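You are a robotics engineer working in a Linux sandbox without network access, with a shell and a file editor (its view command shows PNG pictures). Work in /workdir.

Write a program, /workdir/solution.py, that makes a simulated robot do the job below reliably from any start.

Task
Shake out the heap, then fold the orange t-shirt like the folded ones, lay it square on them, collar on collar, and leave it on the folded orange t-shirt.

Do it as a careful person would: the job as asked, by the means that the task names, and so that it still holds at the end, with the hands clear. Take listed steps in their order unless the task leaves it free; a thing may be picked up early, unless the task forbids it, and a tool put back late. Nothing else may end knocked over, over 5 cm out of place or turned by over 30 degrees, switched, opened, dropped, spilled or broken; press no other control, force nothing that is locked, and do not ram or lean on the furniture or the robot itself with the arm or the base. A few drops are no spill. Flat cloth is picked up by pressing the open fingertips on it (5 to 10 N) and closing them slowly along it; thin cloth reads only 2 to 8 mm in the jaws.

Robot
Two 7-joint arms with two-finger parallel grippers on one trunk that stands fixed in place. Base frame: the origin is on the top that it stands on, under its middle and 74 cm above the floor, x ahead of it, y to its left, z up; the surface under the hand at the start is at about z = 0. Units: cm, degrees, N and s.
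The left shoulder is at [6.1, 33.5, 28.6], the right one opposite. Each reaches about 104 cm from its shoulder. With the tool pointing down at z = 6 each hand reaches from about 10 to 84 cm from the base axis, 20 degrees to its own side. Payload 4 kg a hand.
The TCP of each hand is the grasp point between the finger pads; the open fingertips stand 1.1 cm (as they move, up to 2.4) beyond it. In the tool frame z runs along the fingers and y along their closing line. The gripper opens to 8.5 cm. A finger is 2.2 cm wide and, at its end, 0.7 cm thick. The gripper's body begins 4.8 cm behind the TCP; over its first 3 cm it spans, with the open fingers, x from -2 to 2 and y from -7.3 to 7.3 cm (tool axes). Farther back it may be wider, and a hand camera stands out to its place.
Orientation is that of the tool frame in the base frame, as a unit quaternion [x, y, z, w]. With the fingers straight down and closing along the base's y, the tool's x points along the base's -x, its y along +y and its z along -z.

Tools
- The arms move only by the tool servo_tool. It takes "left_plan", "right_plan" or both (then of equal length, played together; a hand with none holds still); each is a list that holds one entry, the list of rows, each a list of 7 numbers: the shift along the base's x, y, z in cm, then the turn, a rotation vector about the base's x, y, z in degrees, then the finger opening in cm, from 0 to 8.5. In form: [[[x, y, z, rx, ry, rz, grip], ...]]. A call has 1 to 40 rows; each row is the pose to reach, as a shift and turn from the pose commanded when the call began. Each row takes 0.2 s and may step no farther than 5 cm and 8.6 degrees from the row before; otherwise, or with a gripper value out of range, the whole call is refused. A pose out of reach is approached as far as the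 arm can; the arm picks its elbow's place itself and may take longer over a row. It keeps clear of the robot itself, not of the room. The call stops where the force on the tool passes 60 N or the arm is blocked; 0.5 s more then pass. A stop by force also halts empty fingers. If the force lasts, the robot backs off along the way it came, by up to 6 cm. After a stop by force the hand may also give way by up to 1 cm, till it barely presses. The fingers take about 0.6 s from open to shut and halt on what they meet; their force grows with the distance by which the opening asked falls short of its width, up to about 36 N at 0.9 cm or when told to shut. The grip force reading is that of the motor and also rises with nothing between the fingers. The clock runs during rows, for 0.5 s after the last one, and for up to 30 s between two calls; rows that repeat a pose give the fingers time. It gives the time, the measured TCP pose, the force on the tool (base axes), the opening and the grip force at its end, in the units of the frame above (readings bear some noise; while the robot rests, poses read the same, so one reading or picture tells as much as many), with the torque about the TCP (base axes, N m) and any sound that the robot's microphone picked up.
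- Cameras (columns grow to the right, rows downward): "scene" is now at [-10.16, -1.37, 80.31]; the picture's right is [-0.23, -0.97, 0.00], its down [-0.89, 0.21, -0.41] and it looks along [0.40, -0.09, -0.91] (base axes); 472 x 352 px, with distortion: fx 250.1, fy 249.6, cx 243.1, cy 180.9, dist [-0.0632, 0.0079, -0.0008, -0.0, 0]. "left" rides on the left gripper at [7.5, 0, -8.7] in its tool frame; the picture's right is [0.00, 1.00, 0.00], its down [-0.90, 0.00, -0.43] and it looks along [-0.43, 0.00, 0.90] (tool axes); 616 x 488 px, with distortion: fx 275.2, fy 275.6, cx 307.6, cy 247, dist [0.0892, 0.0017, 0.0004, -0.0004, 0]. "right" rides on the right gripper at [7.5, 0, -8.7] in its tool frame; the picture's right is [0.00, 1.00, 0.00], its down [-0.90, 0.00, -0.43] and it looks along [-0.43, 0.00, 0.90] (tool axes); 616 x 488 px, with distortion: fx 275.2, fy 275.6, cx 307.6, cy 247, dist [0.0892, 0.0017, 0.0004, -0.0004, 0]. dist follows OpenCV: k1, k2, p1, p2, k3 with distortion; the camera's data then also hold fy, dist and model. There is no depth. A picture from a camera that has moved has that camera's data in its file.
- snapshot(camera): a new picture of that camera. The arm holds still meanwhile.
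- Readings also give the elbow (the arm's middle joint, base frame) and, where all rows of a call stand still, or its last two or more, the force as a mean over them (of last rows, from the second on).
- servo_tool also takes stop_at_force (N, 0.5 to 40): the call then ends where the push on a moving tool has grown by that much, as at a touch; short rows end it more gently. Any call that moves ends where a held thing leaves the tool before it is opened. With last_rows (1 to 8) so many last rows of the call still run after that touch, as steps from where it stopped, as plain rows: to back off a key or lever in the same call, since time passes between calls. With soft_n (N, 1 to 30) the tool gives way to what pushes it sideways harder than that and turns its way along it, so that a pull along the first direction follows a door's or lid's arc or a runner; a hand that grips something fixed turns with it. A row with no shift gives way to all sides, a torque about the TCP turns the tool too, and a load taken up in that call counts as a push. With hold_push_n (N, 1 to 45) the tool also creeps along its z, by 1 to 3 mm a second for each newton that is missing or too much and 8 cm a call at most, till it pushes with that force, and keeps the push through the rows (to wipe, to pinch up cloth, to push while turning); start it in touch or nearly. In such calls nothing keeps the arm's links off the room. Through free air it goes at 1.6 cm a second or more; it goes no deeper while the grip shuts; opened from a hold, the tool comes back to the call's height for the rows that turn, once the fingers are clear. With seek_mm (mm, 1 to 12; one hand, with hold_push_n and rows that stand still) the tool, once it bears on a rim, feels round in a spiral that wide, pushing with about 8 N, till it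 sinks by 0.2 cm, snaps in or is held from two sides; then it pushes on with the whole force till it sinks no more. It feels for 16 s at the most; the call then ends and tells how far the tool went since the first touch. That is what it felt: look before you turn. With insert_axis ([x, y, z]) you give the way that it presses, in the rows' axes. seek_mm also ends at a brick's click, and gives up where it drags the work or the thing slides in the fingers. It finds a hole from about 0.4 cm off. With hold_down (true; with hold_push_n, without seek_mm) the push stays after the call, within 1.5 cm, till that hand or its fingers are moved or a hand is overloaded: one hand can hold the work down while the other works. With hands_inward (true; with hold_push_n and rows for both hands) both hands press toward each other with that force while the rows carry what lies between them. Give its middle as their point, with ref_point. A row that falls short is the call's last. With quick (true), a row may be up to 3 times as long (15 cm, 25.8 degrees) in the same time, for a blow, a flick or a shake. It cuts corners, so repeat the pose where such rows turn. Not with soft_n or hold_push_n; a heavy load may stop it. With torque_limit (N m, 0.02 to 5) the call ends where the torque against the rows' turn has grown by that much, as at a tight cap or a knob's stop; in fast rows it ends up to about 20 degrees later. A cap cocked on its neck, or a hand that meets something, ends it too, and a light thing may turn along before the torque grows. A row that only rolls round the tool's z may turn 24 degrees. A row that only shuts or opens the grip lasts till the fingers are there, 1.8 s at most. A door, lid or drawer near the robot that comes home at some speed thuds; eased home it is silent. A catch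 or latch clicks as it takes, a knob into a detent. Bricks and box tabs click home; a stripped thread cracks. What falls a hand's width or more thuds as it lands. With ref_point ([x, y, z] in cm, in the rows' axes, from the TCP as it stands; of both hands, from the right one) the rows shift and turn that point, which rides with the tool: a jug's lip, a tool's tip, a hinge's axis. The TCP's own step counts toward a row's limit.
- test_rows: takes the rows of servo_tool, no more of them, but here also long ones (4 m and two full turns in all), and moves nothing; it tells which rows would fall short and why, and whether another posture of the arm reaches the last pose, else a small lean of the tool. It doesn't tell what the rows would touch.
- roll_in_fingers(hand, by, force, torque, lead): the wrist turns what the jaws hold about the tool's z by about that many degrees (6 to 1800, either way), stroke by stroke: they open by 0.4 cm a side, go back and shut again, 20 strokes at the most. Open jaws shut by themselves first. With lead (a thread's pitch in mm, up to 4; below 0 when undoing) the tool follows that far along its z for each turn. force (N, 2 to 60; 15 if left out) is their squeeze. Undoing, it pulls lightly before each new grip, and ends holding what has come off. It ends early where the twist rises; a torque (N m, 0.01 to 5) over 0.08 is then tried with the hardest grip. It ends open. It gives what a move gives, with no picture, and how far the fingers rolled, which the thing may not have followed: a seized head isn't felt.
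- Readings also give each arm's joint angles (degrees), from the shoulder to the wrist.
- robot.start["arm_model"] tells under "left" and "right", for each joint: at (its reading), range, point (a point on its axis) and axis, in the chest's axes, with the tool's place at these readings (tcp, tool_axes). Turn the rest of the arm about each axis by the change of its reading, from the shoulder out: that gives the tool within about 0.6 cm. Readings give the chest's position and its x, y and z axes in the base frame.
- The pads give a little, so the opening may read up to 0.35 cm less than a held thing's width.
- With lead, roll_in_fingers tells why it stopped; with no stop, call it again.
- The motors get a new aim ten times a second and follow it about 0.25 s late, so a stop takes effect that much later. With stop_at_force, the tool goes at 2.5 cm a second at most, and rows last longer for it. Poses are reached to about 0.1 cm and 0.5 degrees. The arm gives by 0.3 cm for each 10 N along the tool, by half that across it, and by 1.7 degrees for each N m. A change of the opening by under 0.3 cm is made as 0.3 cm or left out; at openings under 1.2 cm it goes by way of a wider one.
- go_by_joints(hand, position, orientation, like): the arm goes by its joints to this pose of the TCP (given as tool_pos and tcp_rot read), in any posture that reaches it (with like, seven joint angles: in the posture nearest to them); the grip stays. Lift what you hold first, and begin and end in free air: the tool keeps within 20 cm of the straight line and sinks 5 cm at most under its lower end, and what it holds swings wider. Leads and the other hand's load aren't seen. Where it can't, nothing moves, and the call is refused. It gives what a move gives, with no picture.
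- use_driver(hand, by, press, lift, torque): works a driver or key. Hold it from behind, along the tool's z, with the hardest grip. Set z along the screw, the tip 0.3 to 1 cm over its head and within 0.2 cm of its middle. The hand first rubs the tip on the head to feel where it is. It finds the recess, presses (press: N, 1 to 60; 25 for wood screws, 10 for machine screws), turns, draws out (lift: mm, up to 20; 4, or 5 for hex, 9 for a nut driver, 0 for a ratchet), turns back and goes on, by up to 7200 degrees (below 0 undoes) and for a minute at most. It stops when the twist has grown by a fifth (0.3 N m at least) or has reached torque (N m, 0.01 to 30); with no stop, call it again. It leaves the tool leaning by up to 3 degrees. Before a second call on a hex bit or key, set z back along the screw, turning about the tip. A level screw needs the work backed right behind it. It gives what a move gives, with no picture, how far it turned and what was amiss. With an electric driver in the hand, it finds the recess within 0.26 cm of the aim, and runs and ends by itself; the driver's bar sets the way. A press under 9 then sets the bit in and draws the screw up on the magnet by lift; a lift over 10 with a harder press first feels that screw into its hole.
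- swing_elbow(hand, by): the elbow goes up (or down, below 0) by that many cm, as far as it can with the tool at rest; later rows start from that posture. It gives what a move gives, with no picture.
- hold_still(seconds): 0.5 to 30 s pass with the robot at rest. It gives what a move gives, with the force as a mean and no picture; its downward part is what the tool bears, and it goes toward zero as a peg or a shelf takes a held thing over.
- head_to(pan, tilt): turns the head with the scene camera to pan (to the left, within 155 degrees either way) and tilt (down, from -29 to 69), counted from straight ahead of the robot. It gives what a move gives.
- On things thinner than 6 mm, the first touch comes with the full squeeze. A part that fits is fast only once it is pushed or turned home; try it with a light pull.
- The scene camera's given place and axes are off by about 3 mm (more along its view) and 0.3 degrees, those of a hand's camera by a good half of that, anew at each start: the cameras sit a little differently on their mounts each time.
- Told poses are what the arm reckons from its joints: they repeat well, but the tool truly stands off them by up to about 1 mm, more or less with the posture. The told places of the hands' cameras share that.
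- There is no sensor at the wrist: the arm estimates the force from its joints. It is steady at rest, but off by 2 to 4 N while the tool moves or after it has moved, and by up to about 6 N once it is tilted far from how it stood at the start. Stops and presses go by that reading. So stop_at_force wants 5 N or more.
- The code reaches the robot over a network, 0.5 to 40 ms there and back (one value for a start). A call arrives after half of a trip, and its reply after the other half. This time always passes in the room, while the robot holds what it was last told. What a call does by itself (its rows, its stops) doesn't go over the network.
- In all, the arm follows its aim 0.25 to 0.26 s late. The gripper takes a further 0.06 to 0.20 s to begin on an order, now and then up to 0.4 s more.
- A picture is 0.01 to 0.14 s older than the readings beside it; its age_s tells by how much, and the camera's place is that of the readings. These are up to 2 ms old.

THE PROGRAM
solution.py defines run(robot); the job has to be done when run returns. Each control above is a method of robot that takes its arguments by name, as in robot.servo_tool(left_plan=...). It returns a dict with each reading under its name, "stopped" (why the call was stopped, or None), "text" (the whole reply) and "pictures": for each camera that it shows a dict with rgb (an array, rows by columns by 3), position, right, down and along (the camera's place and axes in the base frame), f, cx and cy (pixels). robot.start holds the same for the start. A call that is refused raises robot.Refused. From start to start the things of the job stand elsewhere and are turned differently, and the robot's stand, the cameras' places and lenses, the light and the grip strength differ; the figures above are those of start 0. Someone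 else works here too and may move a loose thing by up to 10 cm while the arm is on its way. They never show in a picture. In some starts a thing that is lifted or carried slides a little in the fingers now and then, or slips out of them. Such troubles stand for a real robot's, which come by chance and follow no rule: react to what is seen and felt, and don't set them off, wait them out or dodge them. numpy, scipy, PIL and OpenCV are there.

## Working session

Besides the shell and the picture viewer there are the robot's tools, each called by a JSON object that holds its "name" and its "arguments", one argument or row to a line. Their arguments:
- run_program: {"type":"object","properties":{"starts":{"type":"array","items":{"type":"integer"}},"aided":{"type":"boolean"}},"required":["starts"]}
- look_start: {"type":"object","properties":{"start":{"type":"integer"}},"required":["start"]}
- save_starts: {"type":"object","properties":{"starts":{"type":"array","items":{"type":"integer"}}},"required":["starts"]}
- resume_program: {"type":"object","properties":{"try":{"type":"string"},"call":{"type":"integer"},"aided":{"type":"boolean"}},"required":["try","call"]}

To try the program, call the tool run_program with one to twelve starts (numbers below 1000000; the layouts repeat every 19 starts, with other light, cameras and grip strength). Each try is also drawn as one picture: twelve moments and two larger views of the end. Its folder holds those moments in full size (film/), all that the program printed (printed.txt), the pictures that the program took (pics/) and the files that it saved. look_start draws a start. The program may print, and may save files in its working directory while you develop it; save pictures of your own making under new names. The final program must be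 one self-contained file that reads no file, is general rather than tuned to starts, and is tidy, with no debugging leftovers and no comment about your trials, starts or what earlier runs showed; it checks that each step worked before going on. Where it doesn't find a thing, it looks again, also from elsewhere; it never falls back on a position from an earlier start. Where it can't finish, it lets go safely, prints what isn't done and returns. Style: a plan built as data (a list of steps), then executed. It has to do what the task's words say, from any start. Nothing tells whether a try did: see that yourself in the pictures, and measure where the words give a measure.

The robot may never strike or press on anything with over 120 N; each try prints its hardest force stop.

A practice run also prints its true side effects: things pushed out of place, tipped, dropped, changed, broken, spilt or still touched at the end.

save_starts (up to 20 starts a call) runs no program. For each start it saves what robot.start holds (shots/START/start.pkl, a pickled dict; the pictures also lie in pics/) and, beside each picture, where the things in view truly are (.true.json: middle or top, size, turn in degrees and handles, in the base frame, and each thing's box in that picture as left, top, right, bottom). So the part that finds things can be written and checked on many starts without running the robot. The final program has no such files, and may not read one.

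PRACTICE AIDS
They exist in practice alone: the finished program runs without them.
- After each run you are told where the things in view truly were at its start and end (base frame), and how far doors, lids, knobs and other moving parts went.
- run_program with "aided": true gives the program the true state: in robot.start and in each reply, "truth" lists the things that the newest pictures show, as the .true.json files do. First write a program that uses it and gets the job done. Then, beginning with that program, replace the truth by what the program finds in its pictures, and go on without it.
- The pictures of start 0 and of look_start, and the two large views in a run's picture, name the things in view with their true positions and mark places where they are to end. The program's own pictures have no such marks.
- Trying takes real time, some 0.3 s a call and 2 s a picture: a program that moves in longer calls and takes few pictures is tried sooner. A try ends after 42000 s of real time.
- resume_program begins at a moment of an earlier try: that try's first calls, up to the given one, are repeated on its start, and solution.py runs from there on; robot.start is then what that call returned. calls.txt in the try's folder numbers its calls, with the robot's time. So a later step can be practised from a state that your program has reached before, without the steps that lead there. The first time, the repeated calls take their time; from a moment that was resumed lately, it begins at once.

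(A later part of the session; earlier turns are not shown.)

```bash
cd /workdir; cat dev/base.py dev/mk.sh dev/cam.py dev/mont.py dev/kin.py dev/fake.py
```

```text
import time, json
import numpy as np, cv2
from scipy.spatial.transform import Rotation as Rot, Slerp
VERB=False
HANDS=('left','right')
def unit(v):
    v=np.asarray(v,float);return v/np.linalg.norm(v)
def frame(z,y):
    z=unit(z);y=np.asarray(y,float);y=unit(y-z*(y@z))
    return Rot.from_matrix(np.stack([np.cross(y,z),y,z],1))
def down(yaw=0):
    return Rot.from_euler('z',yaw,degrees=True)*frame([0,0,-1],[0,1,0])
class Bot:
    def __init__(s,robot):
        s.r=robot;s.last=robot.start;s.t0=time.time()
        s.grip={h:(8.5 if s.last[h+'_finger_gap']>8 else 0 if s.last[h+'_finger_gap']<1.2 else s.last[h+'_finger_gap']) for h in HANDS}
    def pos(s,h):return np.array(s.last[h+'_tool_pos'])
    def rot(s,h):return Rot.from_quat(s.last[h+'_tcp_rot'])
    def log(s,tag=''):
        l=s.last
        print(f"[{time.time()-s.t0:.0f}s sim {l['time_s']}] {tag} stop={l.get('stopped')}",*[f"\n   {h} {l[h+'_tool_pos']} F{l[h+'_contact_force']} gap {l[h+'_finger_gap']} q{l[h+'_joint angles']}" for h in HANDS],flush=True)
        for t in l.get('truth',[]) if isinstance(l.get('truth'),list) else []:
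            if 'own_corners' in t:print('   truth',t['own_corners'],'neck',t['neck'],'open',t['lies_open'])
    def path(s,ways,step=4.5,turn=8,**kw):
        """ways: list of dict hand->(pos,rot,grip), optional 'n'"""
        cur={h:(s.pos(h),s.rot(h),s.grip[h]) for h in HANDS}
        used=[h for h in HANDS if any(h in w for w in ways)]
        rows={h:[] for h in used}
        for w in ways:
            nx={h:tuple(c if v is None else v for c,v in zip(cur[h],(tuple(w.get(h,()))+(None,)*3)[:3])) for h in HANDS}
            n=w.get('n',1)
            for h in used:
                n=max(n,int(np.ceil(np.linalg.norm(np.array(nx[h][0])-cur[h][0])/step)),int(np.ceil(np.degrees((nx[h][1]*cur[h][1].inv()).magnitude())/turn)))
            for h in used:
                d=(nx[h][1]*cur[h][1].inv()).as_rotvec()
                for i in range(1,n+1):
                    rows[h].append((cur[h][0]+(np.array(nx[h][0])-cur[h][0])*i/n,Rot.from_rotvec(d*i/n)*cur[h][1],nx[h][2]))
            cur={h:(np.array(nx[h][0],float),)+nx[h][1:] for h in HANDS}
        N=len(rows[used[0]])
        for a in range(0,N,40):
            plan={}
            for h in used:
                p0,r0=s.pos(h),s.rot(h)
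                plan[h+'_plan']=[[[*map(float,p-p0),*map(float,(r*r0.inv()).as_rotvec(degrees=True)),float(g)] for p,r,g in rows[h][a:a+40]]]
                s.grip[h]=rows[h][a:a+40][-1][2]
            t=s.r.test_rows(**plan)['text']
            if VERB or 'short' in t:print('TEST',t[:600])
            s.last=s.r.servo_tool(**plan,**kw)
            if s.last['stopped']:break
        s.log('path')
        if not s.last['stopped'] and not kw.get('hold_push_n'):
            for h in used:
                e=np.linalg.norm(s.pos(h)-cur[h][0])
                if e>2.5:raise RuntimeError(f'{h} short by {e}')
        return s.last
    def move(s,n=1,left=None,right=None,**kw):
        w={'n':n}
        if left is not None:w['left']=left
        if right is not None:w['right']=right
        return s.path([w],**kw)
    def snap(s,c):
        o=s.r.snapshot(camera=c)
        for t in o.get('truth',[]) if isinstance(o.get('truth'),list) else []:
            if 'own_corners' in t:print('   truth',t['own_corners'],'neck',t['neck'],'open',t['lies_open'])
        return o['pictures'][c]
    def joints(s,h,p,r,like=None):
        kw={} if like is None else {'like':list(map(float,like))}
        s.last=s.r.go_by_joints(hand=h,position=list(map(float,p)),orientation=list(map(float,r.as_quat())),**kw);s.log('joints')
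    def truth(s,name='orange work t-shirt'):
        return [t for t in s.last['truth'] if t['name']==name][0]
    def head(s,pan,tilt):
        s.last=s.r.head_to(pan=pan,tilt=tilt);s.log('head')
def tipz(g):return float(np.interp(g,[0,2,4,6,8.5],[2.4,2.33,2.14,1.8,1.1]))
#!/bin/bash
cat /workdir/dev/base.py - > /workdir/solution.py
import numpy as np,cv2,json
def project(p,P):
    P=np.asarray(P,float);d=P-np.asarray(p['position'])
    z=d@np.asarray(p['along']);x=d@np.asarray(p['right'])/z;y=d@np.asarray(p['down'])/z
    k1,k2,p1,p2,k3=p['dist'];r=x*x+y*y;g=1+k1*r+k2*r*r+k3*r**3
    u=x*g+2*p1*x*y+p2*(r+2*x*x);v=y*g+p1*(r+2*y*y)+2*p2*x*y
    uv=np.stack([u*p['f']+p['cx'],v*p['fy']+p['cy']],-1)
    uv[(z<1)|(r>3)]=-1e4
    return uv
def top(p,x0=-30,x1=80,y0=-90,y1=120,s=4,z=0):
    X,Y=np.meshgrid(np.arange(x1,x0,-1/s),np.arange(y1,y0,-1/s),indexing='ij')
    uv=project(p,np.stack([X,Y,X*0+z],-1)).astype(np.float32)
    return cv2.remap(p['rgb'],uv[...,0],uv[...,1],cv2.INTER_CUBIC)
def grid(im,x1,y1,s,step=10):
    im=im.copy()
    H,W=im.shape[:2]
    for x in range(-200,200,step):
        r=int((x1-x)*s)
        if 0<=r<H:
            im[r,::4]=(0,0,255);cv2.putText(im,str(x),(0,r),0,.35,(0,255,255),1)
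    for y in range(-200,200,step):
        c=int((y1-y)*s)
        if 0<=c<W:
            im[::4,c]=(0,0,255);cv2.putText(im,str(y),(c,10),0,.35,(0,255,255),1)
    return im
def load(path):
    p=json.load(open(path[:-4]+'.json'));p['rgb']=cv2.imread(path)[...,::-1].copy()
    for k in('position','right','down','along'):p[k]=np.array(p[k])
    return p
def save(n,im):cv2.imwrite(n,im[...,::-1])
import sys,cv2,numpy as np
def mont(files,cols=3,w=616,h=488,out='/workdir/pics/a.png'):
    ims=[]
    for f in files:
        im=cv2.imread(f) if isinstance(f,str) else f
        k=min(w/im.shape[1],h/im.shape[0]);im=cv2.resize(im,None,fx=k,fy=k,interpolation=cv2.INTER_CUBIC if k>1 else cv2.INTER_AREA)
        c=np.zeros((h,w,3),np.uint8);c[:min(h,im.shape[0]),:min(w,im.shape[1])]=im[:h,:w]
        if isinstance(f,str):cv2.putText(c,'/'.join(f.split('/')[-3::2]),(3,14),0,.45,(0,255,0),1)
        ims.append(c)
    while len(ims)%cols:ims.append(ims[0]*0)
    cv2.imwrite(out,np.vstack([np.hstack(ims[i:i+cols]) for i in range(0,len(ims),cols)]))
if __name__=='__main__':
    cols=int(sys.argv[1]);w=int(sys.argv[2]);mont(sys.argv[3:],cols,w,int(w*488/616))
import numpy as np,pickle
from scipy.spatial.transform import Rotation as Rot
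def rotm(a,t):
    x,y,z=a;c,s=np.cos(t),np.sin(t);C=1-c
    return np.array([[c+x*x*C,x*y*C-z*s,x*z*C+y*s],[y*x*C+z*s,c+y*y*C,y*z*C-x*s],[z*x*C-y*s,z*y*C+x*s,c+z*z*C]])
class Arm:
    def __init__(s,m,chest=(0,0,28.59)):
        s.at=np.array(m['at']);s.rng=np.array(m['range']);s.p=np.array(m['point'])+chest;s.a=np.array(m['axis']);s.a/=np.linalg.norm(s.a,axis=1)[:,None]
        s.tcp=np.array(m['tcp'])+chest;s.R=Rot.from_matrix(np.array(m['tool_axes']).T).as_matrix()
    def fk(s,q):
        R=np.eye(3);t=np.zeros(3);P=[];A=[]
        for i in range(7):
            P.append(R@s.p[i]+t);A.append(R@s.a[i])
            r=rotm(s.a[i],np.radians(q[i]-s.at[i]));t=t+R@(s.p[i]-r@s.p[i]);R=R@r
        return R@s.tcp+t,R@s.R,np.array(P),np.array(A)
if __name__=='__main__':
    d=pickle.load(open('/workdir/shots/3/start.pkl','rb'))
    np.set_printoptions(precision=2,suppress=True)
    for h in('left','right'):
        a=Arm(d['arm_model'][h]);p,R,P,A=a.fk(np.zeros(7));print(p,R,P,A,sep='\n')
    print(a.fk([-73.4, 8.6, -47.0, 145.1, -80.4, 73.0, 149.4])[0])
"""kinematics-only stand-in, to check reach before a real run"""
import sys,pickle,numpy as np,re
sys.path.insert(0,'/workdir/dev')
from kin import *
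def ik(arm,q,p,R,iters=30):
    q=np.array(q,float)
    for it in range(iters):
        t,r,P,A=arm.fk(q)
        e=np.r_[p-t,Rot.from_matrix(R@r.T).as_rotvec()*25]
        if np.linalg.norm(e)<.02:break
        J=np.vstack([np.cross(A,t-P).T,A.T*25])
        w=np.ones(7)
        for k in range(3):
            Jw=J*w;d=np.degrees(w*(Jw.T@np.linalg.solve(Jw@Jw.T+np.eye(6)*1.0,e)))
            d*=min(1,10/np.abs(d).max())
            bad=((q+d<arm.rng[:,0])|(q+d>arm.rng[:,1]))&(w>0)&((np.abs(q-arm.rng[:,0])<1e-6)|(np.abs(q-arm.rng[:,1])<1e-6))
            if not bad.any():break
            w[bad]=0
        q=np.clip(q+d,arm.rng[:,0],arm.rng[:,1])
    t,r,P,A=arm.fk(q)
    return q,t,r
class Fake:
    def __init__(s,q,truth):
        d=pickle.load(open('/workdir/shots/3/start.pkl','rb'));s.arm={h:Arm(d['arm_model'][h]) for h in q};s.q=q;s.t=0;s.truth=truth;s.start=s.read()
    def read(s):
        o={'time_s':round(s.t,1),'stopped':None,'text':'','truth':[s.truth],'pictures':{'left':0,'right':0,'scene':0}}
        for h in s.q:
            t,r,_,_=s.arm[h].fk(s.q[h]);o.update({h+'_tool_pos':t.round(2).tolist(),h+'_tcp_rot':Rot.from_matrix(r).as_quat(),h+'_contact_force':0,h+'_finger_gap':.4,h+'_joint angles':np.round(s.q[h]).tolist()})
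        return o
    def servo_tool(s,**k):
        for h in s.q:
            if h+'_plan' in k:
                t0,r0,_,_=s.arm[h].fk(s.q[h]);n=len(k[h+'_plan'][0])
                for i,row in enumerate(k[h+'_plan'][0]):
                    p=t0+row[:3];R=Rot.from_rotvec(row[3:6],degrees=True).as_matrix()@r0
                    s.q[h],t,r=ik(s.arm[h],s.q[h],p,R)
                    if np.linalg.norm(t-p)>.3:print('SHORT',h,i,p.round(1),np.linalg.norm(t-p).round(1),s.q[h].round())
        s.t+=.2*n+.5
        return s.read()
    def test_rows(s,**k):return s.read()
    snapshot=head_to=hold_still=test_rows
```

```bash
cd /workdir; cat dev/jit.py dev/cloth.py
```

```text
"""tiny python-subset -> x86-64 AVX2 compiler. types: i f v(4 doubles) and arrays I F V"""
import ast,inspect,textwrap,mmap,ctypes,struct,numpy as np
class C:
    def __init__(s,fn):
        s.t=ast.parse(textwrap.dedent(inspect.getsource(fn))).body[0];s.b=bytearray();s.var={};s.const={};s.n=0;s.lab={};s.fix=[];s.nl=0;s.loops=[];s.g=fn.__globals__
        s.args=[(a.arg,a.annotation.value) for a in s.t.args.args]
        for n,t in s.args:s.new(n,t)
        s.new('_ret','i');s.new('_tmp','v');s.end=s.L()
        s.e(0x41,0x54,0x41,0x55,0x41,0x56,0x41,0x57)
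        for st in s.t.body:s.st(st)
        s.put(s.end);s.e(0xC5,0xF8,0x77,0x41,0x5F,0x41,0x5E,0x41,0x5D,0x41,0x5C,0xC3)
        for p,l in s.fix:s.b[p:p+4]=struct.pack('<i',s.lab[l]-p-4)
        s.m=mmap.mmap(-1,len(s.b)+16,prot=7);s.m.write(s.b)
        s.f=ctypes.CFUNCTYPE(None,ctypes.c_void_p)(ctypes.addressof(ctypes.c_char.from_buffer(s.m)))
        raw=np.zeros(s.n//8+16);o=(-raw.ctypes.data%64)//8;s.fr=raw[o:];s.fi=s.fr.view(np.int64)
        for k,o in s.const.items():s.fr[o//8:o//8+4]=k
    def __call__(s,*a):
        assert len(a)==len(s.args)
        for (n,t),x in zip(s.args,a):
            o=s.var[n][0]//8
            if t=='i':s.fi[o]=x
            elif t=='f':s.fr[o]=x
            elif t=='v':s.fr[o:o+3]=x
            else:
                assert x.flags.c_contiguous and x.dtype==(np.int64 if t=='I' else np.float64) and (t!='V' or x.shape[-1]==4),n
                s.fi[o]=x.ctypes.data
        s.f(s.fr.ctypes.data);return int(s.fi[s.var['_ret'][0]//8])
    def e(s,*b):s.b+=bytes(b)
    def new(s,n,t):s.var[n]=(s.n,t);s.n+=32
    def K(s,v):
        if v not in s.const:s.const[v]=s.n;s.n+=32
        return('m',s.const[v])
    def L(s):s.nl+=1;return s.nl
    def put(s,l):s.lab[l]=len(s.b)
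    def jmp(s,l,cc=None):
        s.e(0xE9) if cc is None else s.e(0x0F,0x80+cc)
        s.fix.append((len(s.b),l));s.e(0,0,0,0)
    def rm(s,r,m):
        if isinstance(m,int):s.e(0xC0|(r&7)<<3|m&7)
        elif m[0]=='m':s.e(0x80|(r&7)<<3|7);s.b+=struct.pack('<i',m[1])
        else:s.e(0x84|(r&7)<<3,m[1]&7|0x20);s.b+=struct.pack('<i',0)
    def hi(s,m):return m>>3 if isinstance(m,int) else 0 if m[0]=='m' else m[1]>>3
    def I(s,op,r,m,imm=b''):
        s.e(0x48|(r>>3)<<2|s.hi(m),*(op if isinstance(op,tuple) else (op,)));s.rm(r,m);s.b+=imm
    def X(s,op,r,v,m,pp,L=0,mp=1,W=0,imm=None):
        s.e(0xC4,(~(r>>3)&1)<<7|0x40|(~s.hi(m)&1)<<5|mp,W<<7|(~v&15)<<3|L<<2|pp,op);s.rm(r,m)
        if imm is not None:s.e(imm)
    def cv(s,n):
        if isinstance(n,ast.Constant):return n.value
        if isinstance(n,ast.Name) and n.id not in s.var:return s.g[n.id]
        if isinstance(n,ast.UnaryOp) and isinstance(n.op,ast.USub) and s.cv(n.operand) is not None:return -s.cv(n.operand)
    def ty(s,n):
        c=s.cv(n)
        if c is not None:return 'i' if isinstance(c,int) else 'f'
        if isinstance(n,ast.Name):return s.var[n.id][1]
        if isinstance(n,ast.Subscript):return s.var[n.value.id][1].lower()
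        if isinstance(n,ast.Attribute):return 'f'
        if isinstance(n,ast.UnaryOp):return s.ty(n.operand)
        if isinstance(n,ast.BinOp):return s.up(s.ty(n.left),s.ty(n.right),'f' if isinstance(n.op,ast.Div) else 'i')
        f=n.func.id
        if f in('min','max','abs'):return s.up(*[s.ty(a) for a in n.args])
        return{'dot':'f','cross':'v','vec':'v','sqrt':'f','float':'f','int':'i','floor':'i'}[f]
    def up(s,*t):return max(t,key='ifv'.index)
    def addr(s,n,di):
        s.ex(n.slice,'i',0,di) if s.ty(n.slice)=='i' else 1/0
        o,t=s.var[n.value.id];s.I(0xC1,4,8+di,bytes([5 if t=='V' else 3]));s.I(0x03,8+di,('m',o));return('p',8+di)
    def opnd(s,n,t,d,di):
        c=s.cv(n)
        if c is not None and t!='i':return s.K(float(c))
        if c is None and isinstance(n,ast.Name) and s.var[n.id][1]==t:return('m',s.var[n.id][0])
        s.ex(n,t,d,di);return 8+di if t=='i' else d
    def ld(s,t,d,di,m,op=0):
        if t=='i':s.I(0x89 if op else 0x8B,8+di,m)
        else:s.X(0x10+op,d,0,m,3 if t=='f' else 1,t=='v')
    def ex(s,n,want,d,di):
        assert d<14 and di<8
        t=s.ty(n);c=s.cv(n);r=8+di
        assert s.up(t,want)==want,('type',ast.unparse(n),t,want)
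        if c is not None:
            if want=='i':s.I(0xC7,0,r,struct.pack('<i',c))
            else:s.ld(want,d,di,s.K(float(c)))
            return
        pp,L=(3,0) if t=='f' else (1,1)
        if isinstance(n,ast.Name):s.ld(t,d,di,('m',s.var[n.id][0]))
        elif isinstance(n,ast.Subscript):s.ld(t,d,di,s.addr(n,di))
        elif isinstance(n,ast.Attribute):
            k='xyzw'.index(n.attr)
            if isinstance(n.value,ast.Name):s.ld('f',d,di,('m',s.var[n.value.id][0]+8*k))
            else:s.ex(n.value,'v',d,di);s.X(1,d,0,d,1,1,3,1,k)
        elif isinstance(n,ast.UnaryOp):
            s.ex(n.operand,t,d,di);s.I(0xF7,3,r) if t=='i' else s.X(0x59,d,d,s.K(-1.),pp,L)
        elif isinstance(n,ast.BinOp):
            s.ex(n.left,t,d,di);o=type(n.op).__name__
            if t=='i':s.I({'Add':3,'Sub':0x2B,'Mult':(0x0F,0xAF),'BitAnd':0x23,'BitXor':0x33}[o],r,s.opnd(n.right,t,d,di+1))
            else:s.X({'Add':0x58,'Sub':0x5C,'Mult':0x59,'Div':0x5E}[o],d,d,s.opnd(n.right,t,d+1,di),pp,L)
        else:
            f=n.func.id;a=n.args
            if f=='dot':
                s.ex(a[0],'v',d,di);s.X(0x59,d,d,s.opnd(a[1],'v',d+1,di),1,1);s.X(0x19,d,0,14,1,1,3,0,1);s.X(0x15,15,d,d,1);s.X(0x58,d,d,15,3);s.X(0x58,d,d,14,3)
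            elif f=='cross':
                s.ex(a[0],'v',d,di);s.ex(a[1],'v',d+1,di)
                s.X(1,14,0,d,1,1,3,1,0xC9);s.X(1,15,0,d+1,1,1,3,1,0xC9);s.X(0x59,d,d,15,1,1);s.X(0x59,14,14,d+1,1,1);s.X(0x5C,d,d,14,1,1);s.X(1,d,0,d,1,1,3,1,0xC9)
            elif f=='vec':
                for k in range(3):s.ex(a[k],'f',d+k,di)
                s.X(0x14,d,d,d+1,1);s.X(0x14,d+2,d+2,s.K(0.),1);s.X(0x18,d,d,d+2,1,1,3,0,1)
            elif f=='sqrt':s.ex(a[0],'f',d,di);s.X(0x51,d,d,d,3)
            elif f=='float':s.ex(a[0],'f',d,di)
            elif f in('int','floor'):
                s.ex(a[0],'f',d,di)
                if f=='floor':s.X(0x0B,d,d,d,1,0,3,0,9)
                s.X(0x2C,r,0,d,3,W=1)
            elif f=='abs':s.ex(a[0],t,d,di);s.X(0x59,15,d,s.K(-1.),pp,L);s.X(0x5F,d,d,15,pp,L)
            else:
                s.ex(a[0],t,d,di)
                for x in a[1:]:
                    if t=='i':m=s.opnd(x,t,d,di+1);s.I(0x3B,r,m);s.I((0x0F,0x4F if f=='min' else 0x4C),r,m)
                    else:s.X(0x5D if f=='min' else 0x5F,d,d,s.opnd(x,t,d+1,di),pp,L)
        if t=='i' and want!='i':s.X(0x57,d,d,d,1);s.X(0x2A,d,d,r,3,W=1)
        if t!='v' and want=='v':s.X(0x19,d,0,d,1,1,2)
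    def cond(s,n,l,when):
        if isinstance(n,ast.BoolOp):
            if isinstance(n.op,ast.Or)==when:
                for v in n.values:s.cond(v,l,when)
            else:
                k=s.L()
                for v in n.values[:-1]:s.cond(v,k,not when)
                s.cond(n.values[-1],l,when);s.put(k)
            return
        t=s.up(s.ty(n.left),s.ty(n.comparators[0]));s.ex(n.left,t,0,0);o=type(n.ops[0]).__name__
        if t=='i':s.I(0x3B,8,s.opnd(n.comparators[0],t,0,1));cc=dict(Lt=12,GtE=13,LtE=14,Gt=15,Eq=4,NotEq=5)[o]
        else:s.X(0x2E,0,0,s.opnd(n.comparators[0],t,1,0),1);cc=dict(Lt=2,GtE=3,LtE=6,Gt=7,Eq=4,NotEq=5)[o]
        s.jmp(l,cc if when else cc^1)
    def asg(s,tg,v):
        if isinstance(tg,ast.Name):
            if tg.id not in s.var:s.new(tg.id,s.ty(v))
            o,t=s.var[tg.id];s.ex(v,t,0,0);s.ld(t,0,0,('m',o),1)
        else:t=s.ty(tg);s.ex(v,t,0,0);s.ld(t,0,0,s.addr(tg,1),1)
    def st(s,n):
        if isinstance(n,ast.Assign):s.asg(n.targets[0],n.value)
        elif isinstance(n,ast.AugAssign):s.asg(n.target,ast.BinOp(n.target,n.op,n.value))
        elif isinstance(n,ast.If):
            a,b=s.L(),s.L();s.cond(n.test,a,False)
            for x in n.body:s.st(x)
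            if n.orelse:s.jmp(b)
            s.put(a)
            for x in n.orelse:s.st(x)
            s.put(b)
        elif isinstance(n,(ast.For,ast.While)):
            a,c,b=s.L(),s.L(),s.L();test=getattr(n,'test',None)
            if test is None:
                r=n.iter.args;hi=ast.Name(f'_h{a}');s.asg(hi,r[-1]);s.asg(n.target,r[0] if len(r)>1 else ast.Constant(0));test=ast.Compare(n.target,[ast.Lt()],[hi])
            s.put(a);s.cond(test,b,False);s.loops.append((c,b))
            for x in n.body:s.st(x)
            s.loops.pop();s.put(c)
            if isinstance(n,ast.For):s.I(0xFF,0,('m',s.var[n.target.id][0]))
            s.jmp(a);s.put(b)
        elif isinstance(n,ast.Continue):s.jmp(s.loops[-1][0])
        elif isinstance(n,ast.Break):s.jmp(s.loops[-1][1])
        elif isinstance(n,ast.Return):s.asg(ast.Name('_ret'),n.value);s.jmp(s.end)
        elif not isinstance(n,ast.Expr):raise Exception(ast.dump(n))
jit=C
if __name__=='__main__':
    @jit
    def f(a:'V',o:'F',k:'I',n:'i',g:'v'):
        for i in range(n):
            c=cross(a[i],g)*2+vec(1,i,3.5)
            if c.x>0 and (i<2 or c.y<100):o[i]=sqrt(dot(c,c))/2+a[i].z-abs(c.z)
            else:o[i]=-1
            k[i]=min(floor(c.x),3)*2
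        return n+1
    a=np.random.randn(5,4);a[:,3]=0;o=np.zeros(5);k=np.zeros(5,np.int64);g=[1,2,3.]
    print(f(a,o,k,5,g),o,k)
    c=np.cross(a[:,:3],g)*2+[[1,i,3.5] for i in range(5)];print(np.where(c[:,0]>0,np.linalg.norm(c,axis=1)/2+a[:,2]-abs(c[:,2]),-1),np.minimum(np.floor(c[:,0]),3)*2)
import numpy as np,cv2
from scipy.spatial import Delaunay
from jit import jit
HALF=[(0,16.3),(4,17),(8,19),(9.6,17.4),(21.7,12.5),(36.9,2.9),(30.1,-10.1),(25,-9.3),(24,-17),(24,-47),(0,-47)]
def outline():return np.array(HALF[:-1]+[(-u,v) for u,v in HALF[-2:0:-1]],float)
def mesh(h=1.6):
    P=outline();B=[]
    for a,b in zip(P,np.roll(P,-1,0)):
        n=max(1,round(np.linalg.norm(b-a)/h));B+=[a+(b-a)*i/n for i in range(n)]
    rs=np.random.RandomState(0);c=P.astype(np.float32)
    G=[(u+(j%2)*h/2+rs.uniform(-.12,.12)*h,v+rs.uniform(-.12,.12)*h) for j,v in enumerate(np.arange(-47,20,h*.866)) for u in np.arange(-40,40,h)]
    U=np.array(B+[g for g in G if cv2.pointPolygonTest(c,g,True)>.6*h])
    T=Delaunay(U).simplices
    def ar(t):a,b=U[t[1]]-U[t[0]],U[t[2]]-U[t[0]];return(a[0]*b[1]-a[1]*b[0])/2
    T=np.array([t if ar(t)>0 else t[::-1] for t in T if abs(ar(t))>.1 and cv2.pointPolygonTest(c,tuple(U[t].mean(0)),True)>0.05],np.int64)
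    E={}
    for t in T:
        for k in range(3):E.setdefault(tuple(sorted((t[k],t[(k+1)%3]))),[]).append((t[k],t[(k+1)%3],t[(k+2)%3]))
    Ed=np.array(list(E),np.int64);Ed=Ed[rs.permutation(len(Ed))]
    Bd=np.array([(v[0][2],v[1][2],v[0][0],v[0][1]) for v in E.values() if len(v)==2],np.int64)
    kb=np.array([np.sum((U[b[2]]-U[b[3]])**2)/(abs(ar(b[[0,2,3]]))+abs(ar(b[[1,2,3]]))) for b in Bd])
    return U,T,Ed,np.linalg.norm(U[Ed[:,0]]-U[Ed[:,1]],axis=1),Bd,kb,sum(ar(t) for t in T)/len(U)
@jit
def broad(x:'V',v:'V',U:'V',n:'i',T:'I',nt:'i',head:'I',nxt:'I',P:'I',S:'F',mx:'i',th:'f',dt:'f'):
    cs=2.0
    for i in range(8192):head[i]=-1
    for i in range(n):
        p=x[i]/cs
        h=(floor(p.x)*7349+floor(p.y)*1931+floor(p.z)*83)&8191
        nxt[i]=head[h];head[h]=i
    m=0
    for t in range(nt):
        ia=T[3*t];a=x[ia];b=x[T[3*t+1]];c=x[T[3*t+2]];va=v[ia]
        mg=th+.5
        lo=(min(a,b,c)-mg)/cs;hi=(max(a,b,c)+mg)/cs
        e1=b-a;e2=c-a;N=cross(e1,e2);A=dot(N,N)+1e-9;Nn=N/sqrt(A);g1=cross(e2,N)/A;g2=cross(N,e1)/A
        uc=(U[ia]+U[T[3*t+1]]+U[T[3*t+2]])/3
        for ix in range(floor(lo.x),floor(hi.x)+1):
            for iy in range(floor(lo.y),floor(hi.y)+1):
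                for iz in range(floor(lo.z),floor(hi.z)+1):
                    i=head[(ix*7349+iy*1931+iz*83)&8191]
                    while i>=0:
                        d=x[i]-a;s=dot(d,Nn)
                        if abs(s)<mg+.5:
                            du=U[i]-uc
                            if dot(du,du)>5.0:
                                rv=v[i]-va;r=sqrt(dot(rv,rv))*dt+.15
                                if abs(s)<th+r:
                                    w1=dot(d,g1);w2=dot(d,g2);r=r*.7+.1
                                    if w1>-r and w2>-r and w1+w2<1+r and m<mx:
                                        P[2*m]=i;P[2*m+1]=t;S[m]=1.0
                                        if s<0:S[m]=-1.0
                                        m+=1
                        i=nxt[i]
    return m
@jit
def bend(x:'V',v:'V',F:'V',n:'i',B:'I',kb:'F',nb:'i',k:'f',cd:'f'):
    for i in range(n):F[i]=0.0
    for j in range(nb):
        i1=B[4*j];i2=B[4*j+1];i3=B[4*j+2];i4=B[4*j+3]
        x1=x[i1];x2=x[i2];x3=x[i3];x4=x[i4];E=x4-x3
        N1=cross(x1-x3,x1-x4);N2=cross(x2-x4,x2-x3);a1=dot(N1,N1)+.05;a2=dot(N2,N2)+.05;e=sqrt(dot(E,E))+1e-6
        cs=dot(N1,N2);sn=dot(cross(N1,N2),E)/e;r=sqrt(cs*cs+sn*sn)+1e-9
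        t=sn/(r+cs+1e-9);t=t/(1+sqrt(1+t*t));t=t/(1+sqrt(1+t*t));th=8*(t-t*t*t/3)
        N1=N1/a1;N2=N2/a2;u1=N1*e;u2=N2*e
        u3=(N1*dot(x1-x4,E)+N2*dot(x2-x4,E))/e;u4=-u1-u2-u3
        f=kb[j]*(k*th-cd*(dot(u1,v[i1])+dot(u2,v[i2])+dot(u3,v[i3])+dot(u4,v[i4])))
        F[i1]+=u1*f;F[i2]+=u2*f;F[i3]+=u3*f;F[i4]+=u4*f
@jit
def sub(x:'V',v:'V',xo:'V',F:'V',w:'F',tv:'V',n:'i',E:'I',L:'F',ne:'i',T:'I',P:'I',S:'F',m:'i',th:'f',mu:'f',mut:'f',dt:'f',damp:'f',BX:'V',nbx:'i',CP:'V',ncp:'i',steps:'i'):
    g=vec(0,0,-981)
    for it in range(steps):
        for i in range(n):
            p=x[i];xo[i]=p
            if w[i]>0:x[i]=p+(v[i]*(1-damp*dt)+(F[i]+g)*dt)*dt
            else:x[i]=p+tv[i]*dt
        for j in range(ne):
            a=E[2*j];b=E[2*j+1];wa=w[a];wb=w[b]
            d=x[b]-x[a];l=sqrt(dot(d,d))+1e-9;c=(l-L[j])/(l*(wa+wb+1e-6))
            if c<0:c=c*.01
            d=d*c;x[a]+=d*wa;x[b]-=d*wb
        for j in range(m):
            i=P[2*j];t=3*P[2*j+1];a=T[t];b=T[t+1];k=T[t+2]
            xa=x[a];e1=x[b]-xa;e2=x[k]-xa;d=x[i]-xa;N=cross(e1,e2);A=dot(N,N)+1e-9;Nn=N*(S[j]/sqrt(A));c=th-dot(d,Nn)
            if c>0:
                d=cross(N,d)/A;w1=dot(d,e2);w2=-dot(d,e1);w0=1-w1-w2
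                if w1>-.08 and w2>-.08 and w0>-.08 and c<2*th:
                    W=w[i]+w0*w0*w[a]+w1*w1*w[b]+w2*w2*w[k]
                    if W>.1:
                        c=min(c*.1,.003)
                        r=x[i]-xo[i]-(xa-xo[a])*w0-(x[b]-xo[b])*w1-(x[k]-xo[k])*w2
                        rn=dot(r,Nn);r=r-Nn*rn;c=max(0.0,c-rn*.3)
                        d=(Nn*c-r*min(1.0,mu*c/(sqrt(dot(r,r))+1e-12)))/W
                        x[i]+=d*w[i];x[a]-=d*(w0*w[a]);x[b]-=d*(w1*w[b]);x[k]-=d*(w2*w[k])
        for j in range(nbx):
            C=BX[3*j];H=BX[3*j+1];ax=BX[3*j+2];ay=vec(-ax.y,ax.x,0);top=C.z+H.z
            for i in range(n):
                p=x[i]
                if p.z<top+.6 and w[i]>0:
                    d=p-C;q=vec(dot(d,ax),dot(d,ay),d.z);o=q-max(min(q,H),-H);l=sqrt(dot(o,o));rad=.2
                    if j>0:rad=.6
                    if l<rad:
                        if l>1e-9:o=o/l
                        else:o=vec(0,0,1)
                        Nn=ax*o.x+ay*o.y+vec(0,0,o.z);c=min(rad-l,.05);r=p-xo[i];r=r-Nn*dot(r,Nn)
                        x[i]=p+Nn*c-r*min(1.0,mut*c/(sqrt(dot(r,r))+1e-12))
        if it==0:
            for j in range(ncp):
                C=CP[3*j];H=CP[3*j+1]-C;ax=CP[3*j+2];rad=ax.x;A=dot(H,H)
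                for i in range(n):
                    d=x[i]-C;d=d-H*max(0.0,min(1.0,dot(d,H)/A));l=dot(d,d)
                    if l<rad*rad and w[i]>0:
                        l=sqrt(l)+1e-9;d=d*(min(rad-l,.15)/l);x[i]+=d;xo[i]+=d*.9
        for i in range(n):v[i]=(x[i]-xo[i])/dt
def p4(a):
    a=np.asarray(a,float);o=np.zeros(a.shape[:-1]+(4,));o[...,:a.shape[-1]]=a;return o
class Cloth:
    def __init__(s,Lb=1.3,mu=.6,mut=.8,damp=1.2):
        s.U,s.T,s.E,s.L,s.B,s.kb,s.area=mesh();s.n=len(s.U);s.U4=p4(s.U);s.x=p4(s.U);s.v=s.x*0;s.xo=s.x*0;s.F=s.x*0;s.tv=s.x*0;s.w=np.ones(s.n)
        s.head=np.zeros(8192,np.int64);s.nxt=np.zeros(s.n,np.int64);s.P=np.zeros(120000,np.int64);s.S=np.zeros(60000)
        s.Lb,s.mu,s.mut,s.damp,s.th=Lb,mu,mut,damp,.33;s.BX=np.zeros((0,4));s.CP=np.zeros((0,4));s.rest=0
    def step(s,dt=.01):
        s.m=broad(s.x,s.v,s.U4,s.n,s.T,len(s.T),s.head,s.nxt,s.P,s.S,60000,s.th,dt)
        k=981*s.Lb**3/s.area*.6
        for _ in range(5):
            bend(s.x,s.v,s.F,s.n,s.B,s.kb,len(s.B),k,k*.002)
            sub(s.x,s.v,s.xo,s.F,s.w,s.tv,s.n,s.E,s.L,len(s.E),s.T,s.P,s.S,s.m,s.th,s.mu,s.mut,dt/15,s.damp,s.BX,len(s.BX)//3,s.CP,len(s.CP)//3,3)
    def near(s,u,v):return int(np.argmin(((s.U-[u,v])**2).sum(1)))
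@jit
def raster(Q:'V',A:'V',T:'I',nt:'i',W:'i',H:'i',Z:'F',G:'V',ID:'I',id0:'i'):
    for t in range(nt):
        a=Q[T[3*t]];b=Q[T[3*t+1]];c=Q[T[3*t+2]]
        if a.z>0 and b.z>0 and c.z>0:
            lo=min(a,b,c);hi=max(a,b,c);D=(b.x-a.x)*(c.y-a.y)-(c.x-a.x)*(b.y-a.y)
            if abs(D)>1e-9:
                k=id0
                if D>0:k+=1
                for y in range(max(0,floor(lo.y)+1),min(H,floor(hi.y)+1)):
                    for x in range(max(0,floor(lo.x)+1),min(W,floor(hi.x)+1)):
                        w1=((x-a.x)*(c.y-a.y)-(c.x-a.x)*(y-a.y))/D;w2=((b.x-a.x)*(y-a.y)-(x-a.x)*(b.y-a.y))/D;w0=1-w1-w2
                        if w0>=0 and w1>=0 and w2>=0:
                            w0=w0*a.z;w1=w1*b.z;w2=w2*c.z;z=w0+w1+w2
                            if z>Z[y*W+x]:
                                Z[y*W+x]=z;ID[y*W+x]=k;G[y*W+x]=(A[T[3*t]]*w0+A[T[3*t+1]]*w1+A[T[3*t+2]]*w2)/z
if __name__=='__main__':
    import time
    c=Cloth();print(c.n,len(c.T));i=c.near(13,-43);c.x[:,2]=85+np.random.rand(c.n)*.1;c.w[i]=0;t=time.time()
    for k in range(500):
        c.step()
        if k%100==99:print(time.time()-t,c.m,[(c.x[c.near(*p),:3]-c.x[i,:3]).round(1).tolist() for p in[(-24,-47),(-37,3),(37,3),(0,16)]],np.abs(c.v).max())
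```

View /workdir/start0/pics/000_scene.png

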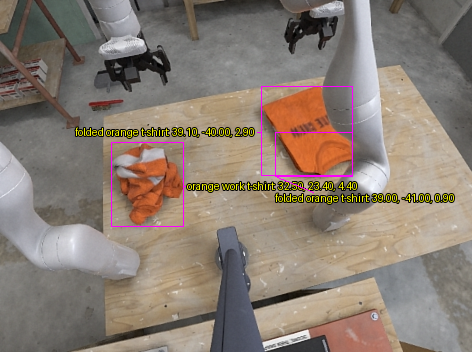

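```bash
cd /workdir; for r in runs/*; do echo $r $(ls $r) ; ls $r/pics 2>/dev/null | grep png | tr '\n' ' '; echo; done; cat runs/004_start8/calls.txt; cat runs/007_start3/calls.txt | cut -c1-200
```

```text
runs/002_start1 pics
000_left.png 000_right.png 000_scene.png 
runs/003_start0 calls.txt film film.png pics printed.txt solution.py
000_left.png 000_right.png 000_scene.png 002_left.png 003_right.png 008_scene.png 
runs/004_start0 calls.txt film film.png pics printed.txt solution.py
000_left.png 000_right.png 000_scene.png 005_left.png 007_left.png 010_left.png 013_right.png 015_scene.png 016_right.png 
runs/004_start3 calls.txt film film.png pics printed.txt solution.py
000_left.png 000_right.png 000_scene.png 005_left.png 007_left.png 010_left.png 013_right.png 015_scene.png 016_right.png 
runs/004_start5 calls.txt film film.png pics printed.txt solution.py
000_left.png 000_right.png 000_scene.png 005_left.png 007_left.png 010_left.png 013_right.png 015_scene.png 016_right.png 
runs/004_start8 calls.txt film film.png pics printed.txt solution.py
000_left.png 000_right.png 000_scene.png 005_left.png 007_left.png 010_left.png 013_right.png 015_scene.png 016_right.png 
runs/005_start3 calls.txt film film.png pics printed.txt solution.py
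017_right.png 019_right.png 022_right.png 025_scene.png 027_scene.png 029_scene.png 
runs/006_start3 calls.txt film film.png pics printed.txt solution.py
018_right.png 022_right.png 026_right.png 029_scene.png 031_scene.png 034_scene.png 
runs/007_start3 calls.txt film film.png pics printed.txt solution.py
036_scene.png 040_scene.png 043_scene.png 044_left.png 045_right.png 051_left.png 052_right.png 059_right.png 063_left.png 066_left.png 067_right.png 072_scene.png 
1 8.3 s go_by_joints
2 18.2 s go_by_joints
3 18.3 s snapshot
4 19.8 s servo_tool
5 19.9 s snapshot
6 21.1 s servo_tool
7 22.4 s servo_tool
8 22.4 s snapshot
9 28.0 s servo_tool
10 28.0 s snapshot
11 29.4 s head_to
12 29.4 s snapshot
13 29.5 s snapshot
1 8.0 s go_by_joints
2 19.5 s go_by_joints
3 19.6 s snapshot
4 21.2 s servo_tool
5 21.2 s snapshot
6 22.5 s servo_tool
7 23.8 s servo_tool
8 23.8 s snapshot
9 30.2 s servo_tool
10 30.2 s snapshot
11 31.7 s head_to
12 31.7 s snapshot
13 31.7 s snapshot
14 31.8 s test_rows
15 31.8 s test_rows
16 35.0 s servo_tool
17 35.0 s snapshot
18 35.1 s test_rows
19 37.8 s servo_tool
20 37.8 s snapshot
21 37.8 s test_rows
22 41.8 s servo_tool
23 41.8 s snapshot
24 43.1 s head_to
25 43.1 s snapshot
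26 43.2 s test_rows
27 46.3 s servo_tool
28 46.3 s snapshot
29 46.4 s test_rows
30 52.9 s servo_tool
31 52.9 s snapshot
32 53.0 s test_rows
33 56.8 s servo_tool
34 56.8 s snapshot
35 56.9 s snapshot
36 56.9 s snapshot
37 58.4 s hold_still
38 60.0 s hold_still
39 60.0 s test_rows
40 63.3 s servo_tool
41 63.3 s snapshot
42 63.4 s snapshot
43 63.4 s test_rows
44 64.3 s servo_tool
45 64.4 s test_rows
46 65.1 s servo_tool
47 65.1 s test_rows
48 66.6 s servo_tool
49 66.7 s snapshot
50 66.7 s test_rows
51 74.4 s servo_tool
52 74.4 s snapshot
53 74.5 s test_rows
54 75.5 s servo_tool
55 75.5 s snapshot
56 75.6 s snapshot
57 75.6 s test_rows
58 80.6 s servo_tool
59 81.8 s head_to
60 81.8 s snapshot
```

```bash
cd /workdir; python3 dev/mont.py 3 560 runs/006_start3/pics/0{18_right,22_right,29_scene,31_scene,34_scene}.png runs/007_start3/pics/0{36_scene,43_scene,72_scene,63_left}.png
```

```text
(no output)
```

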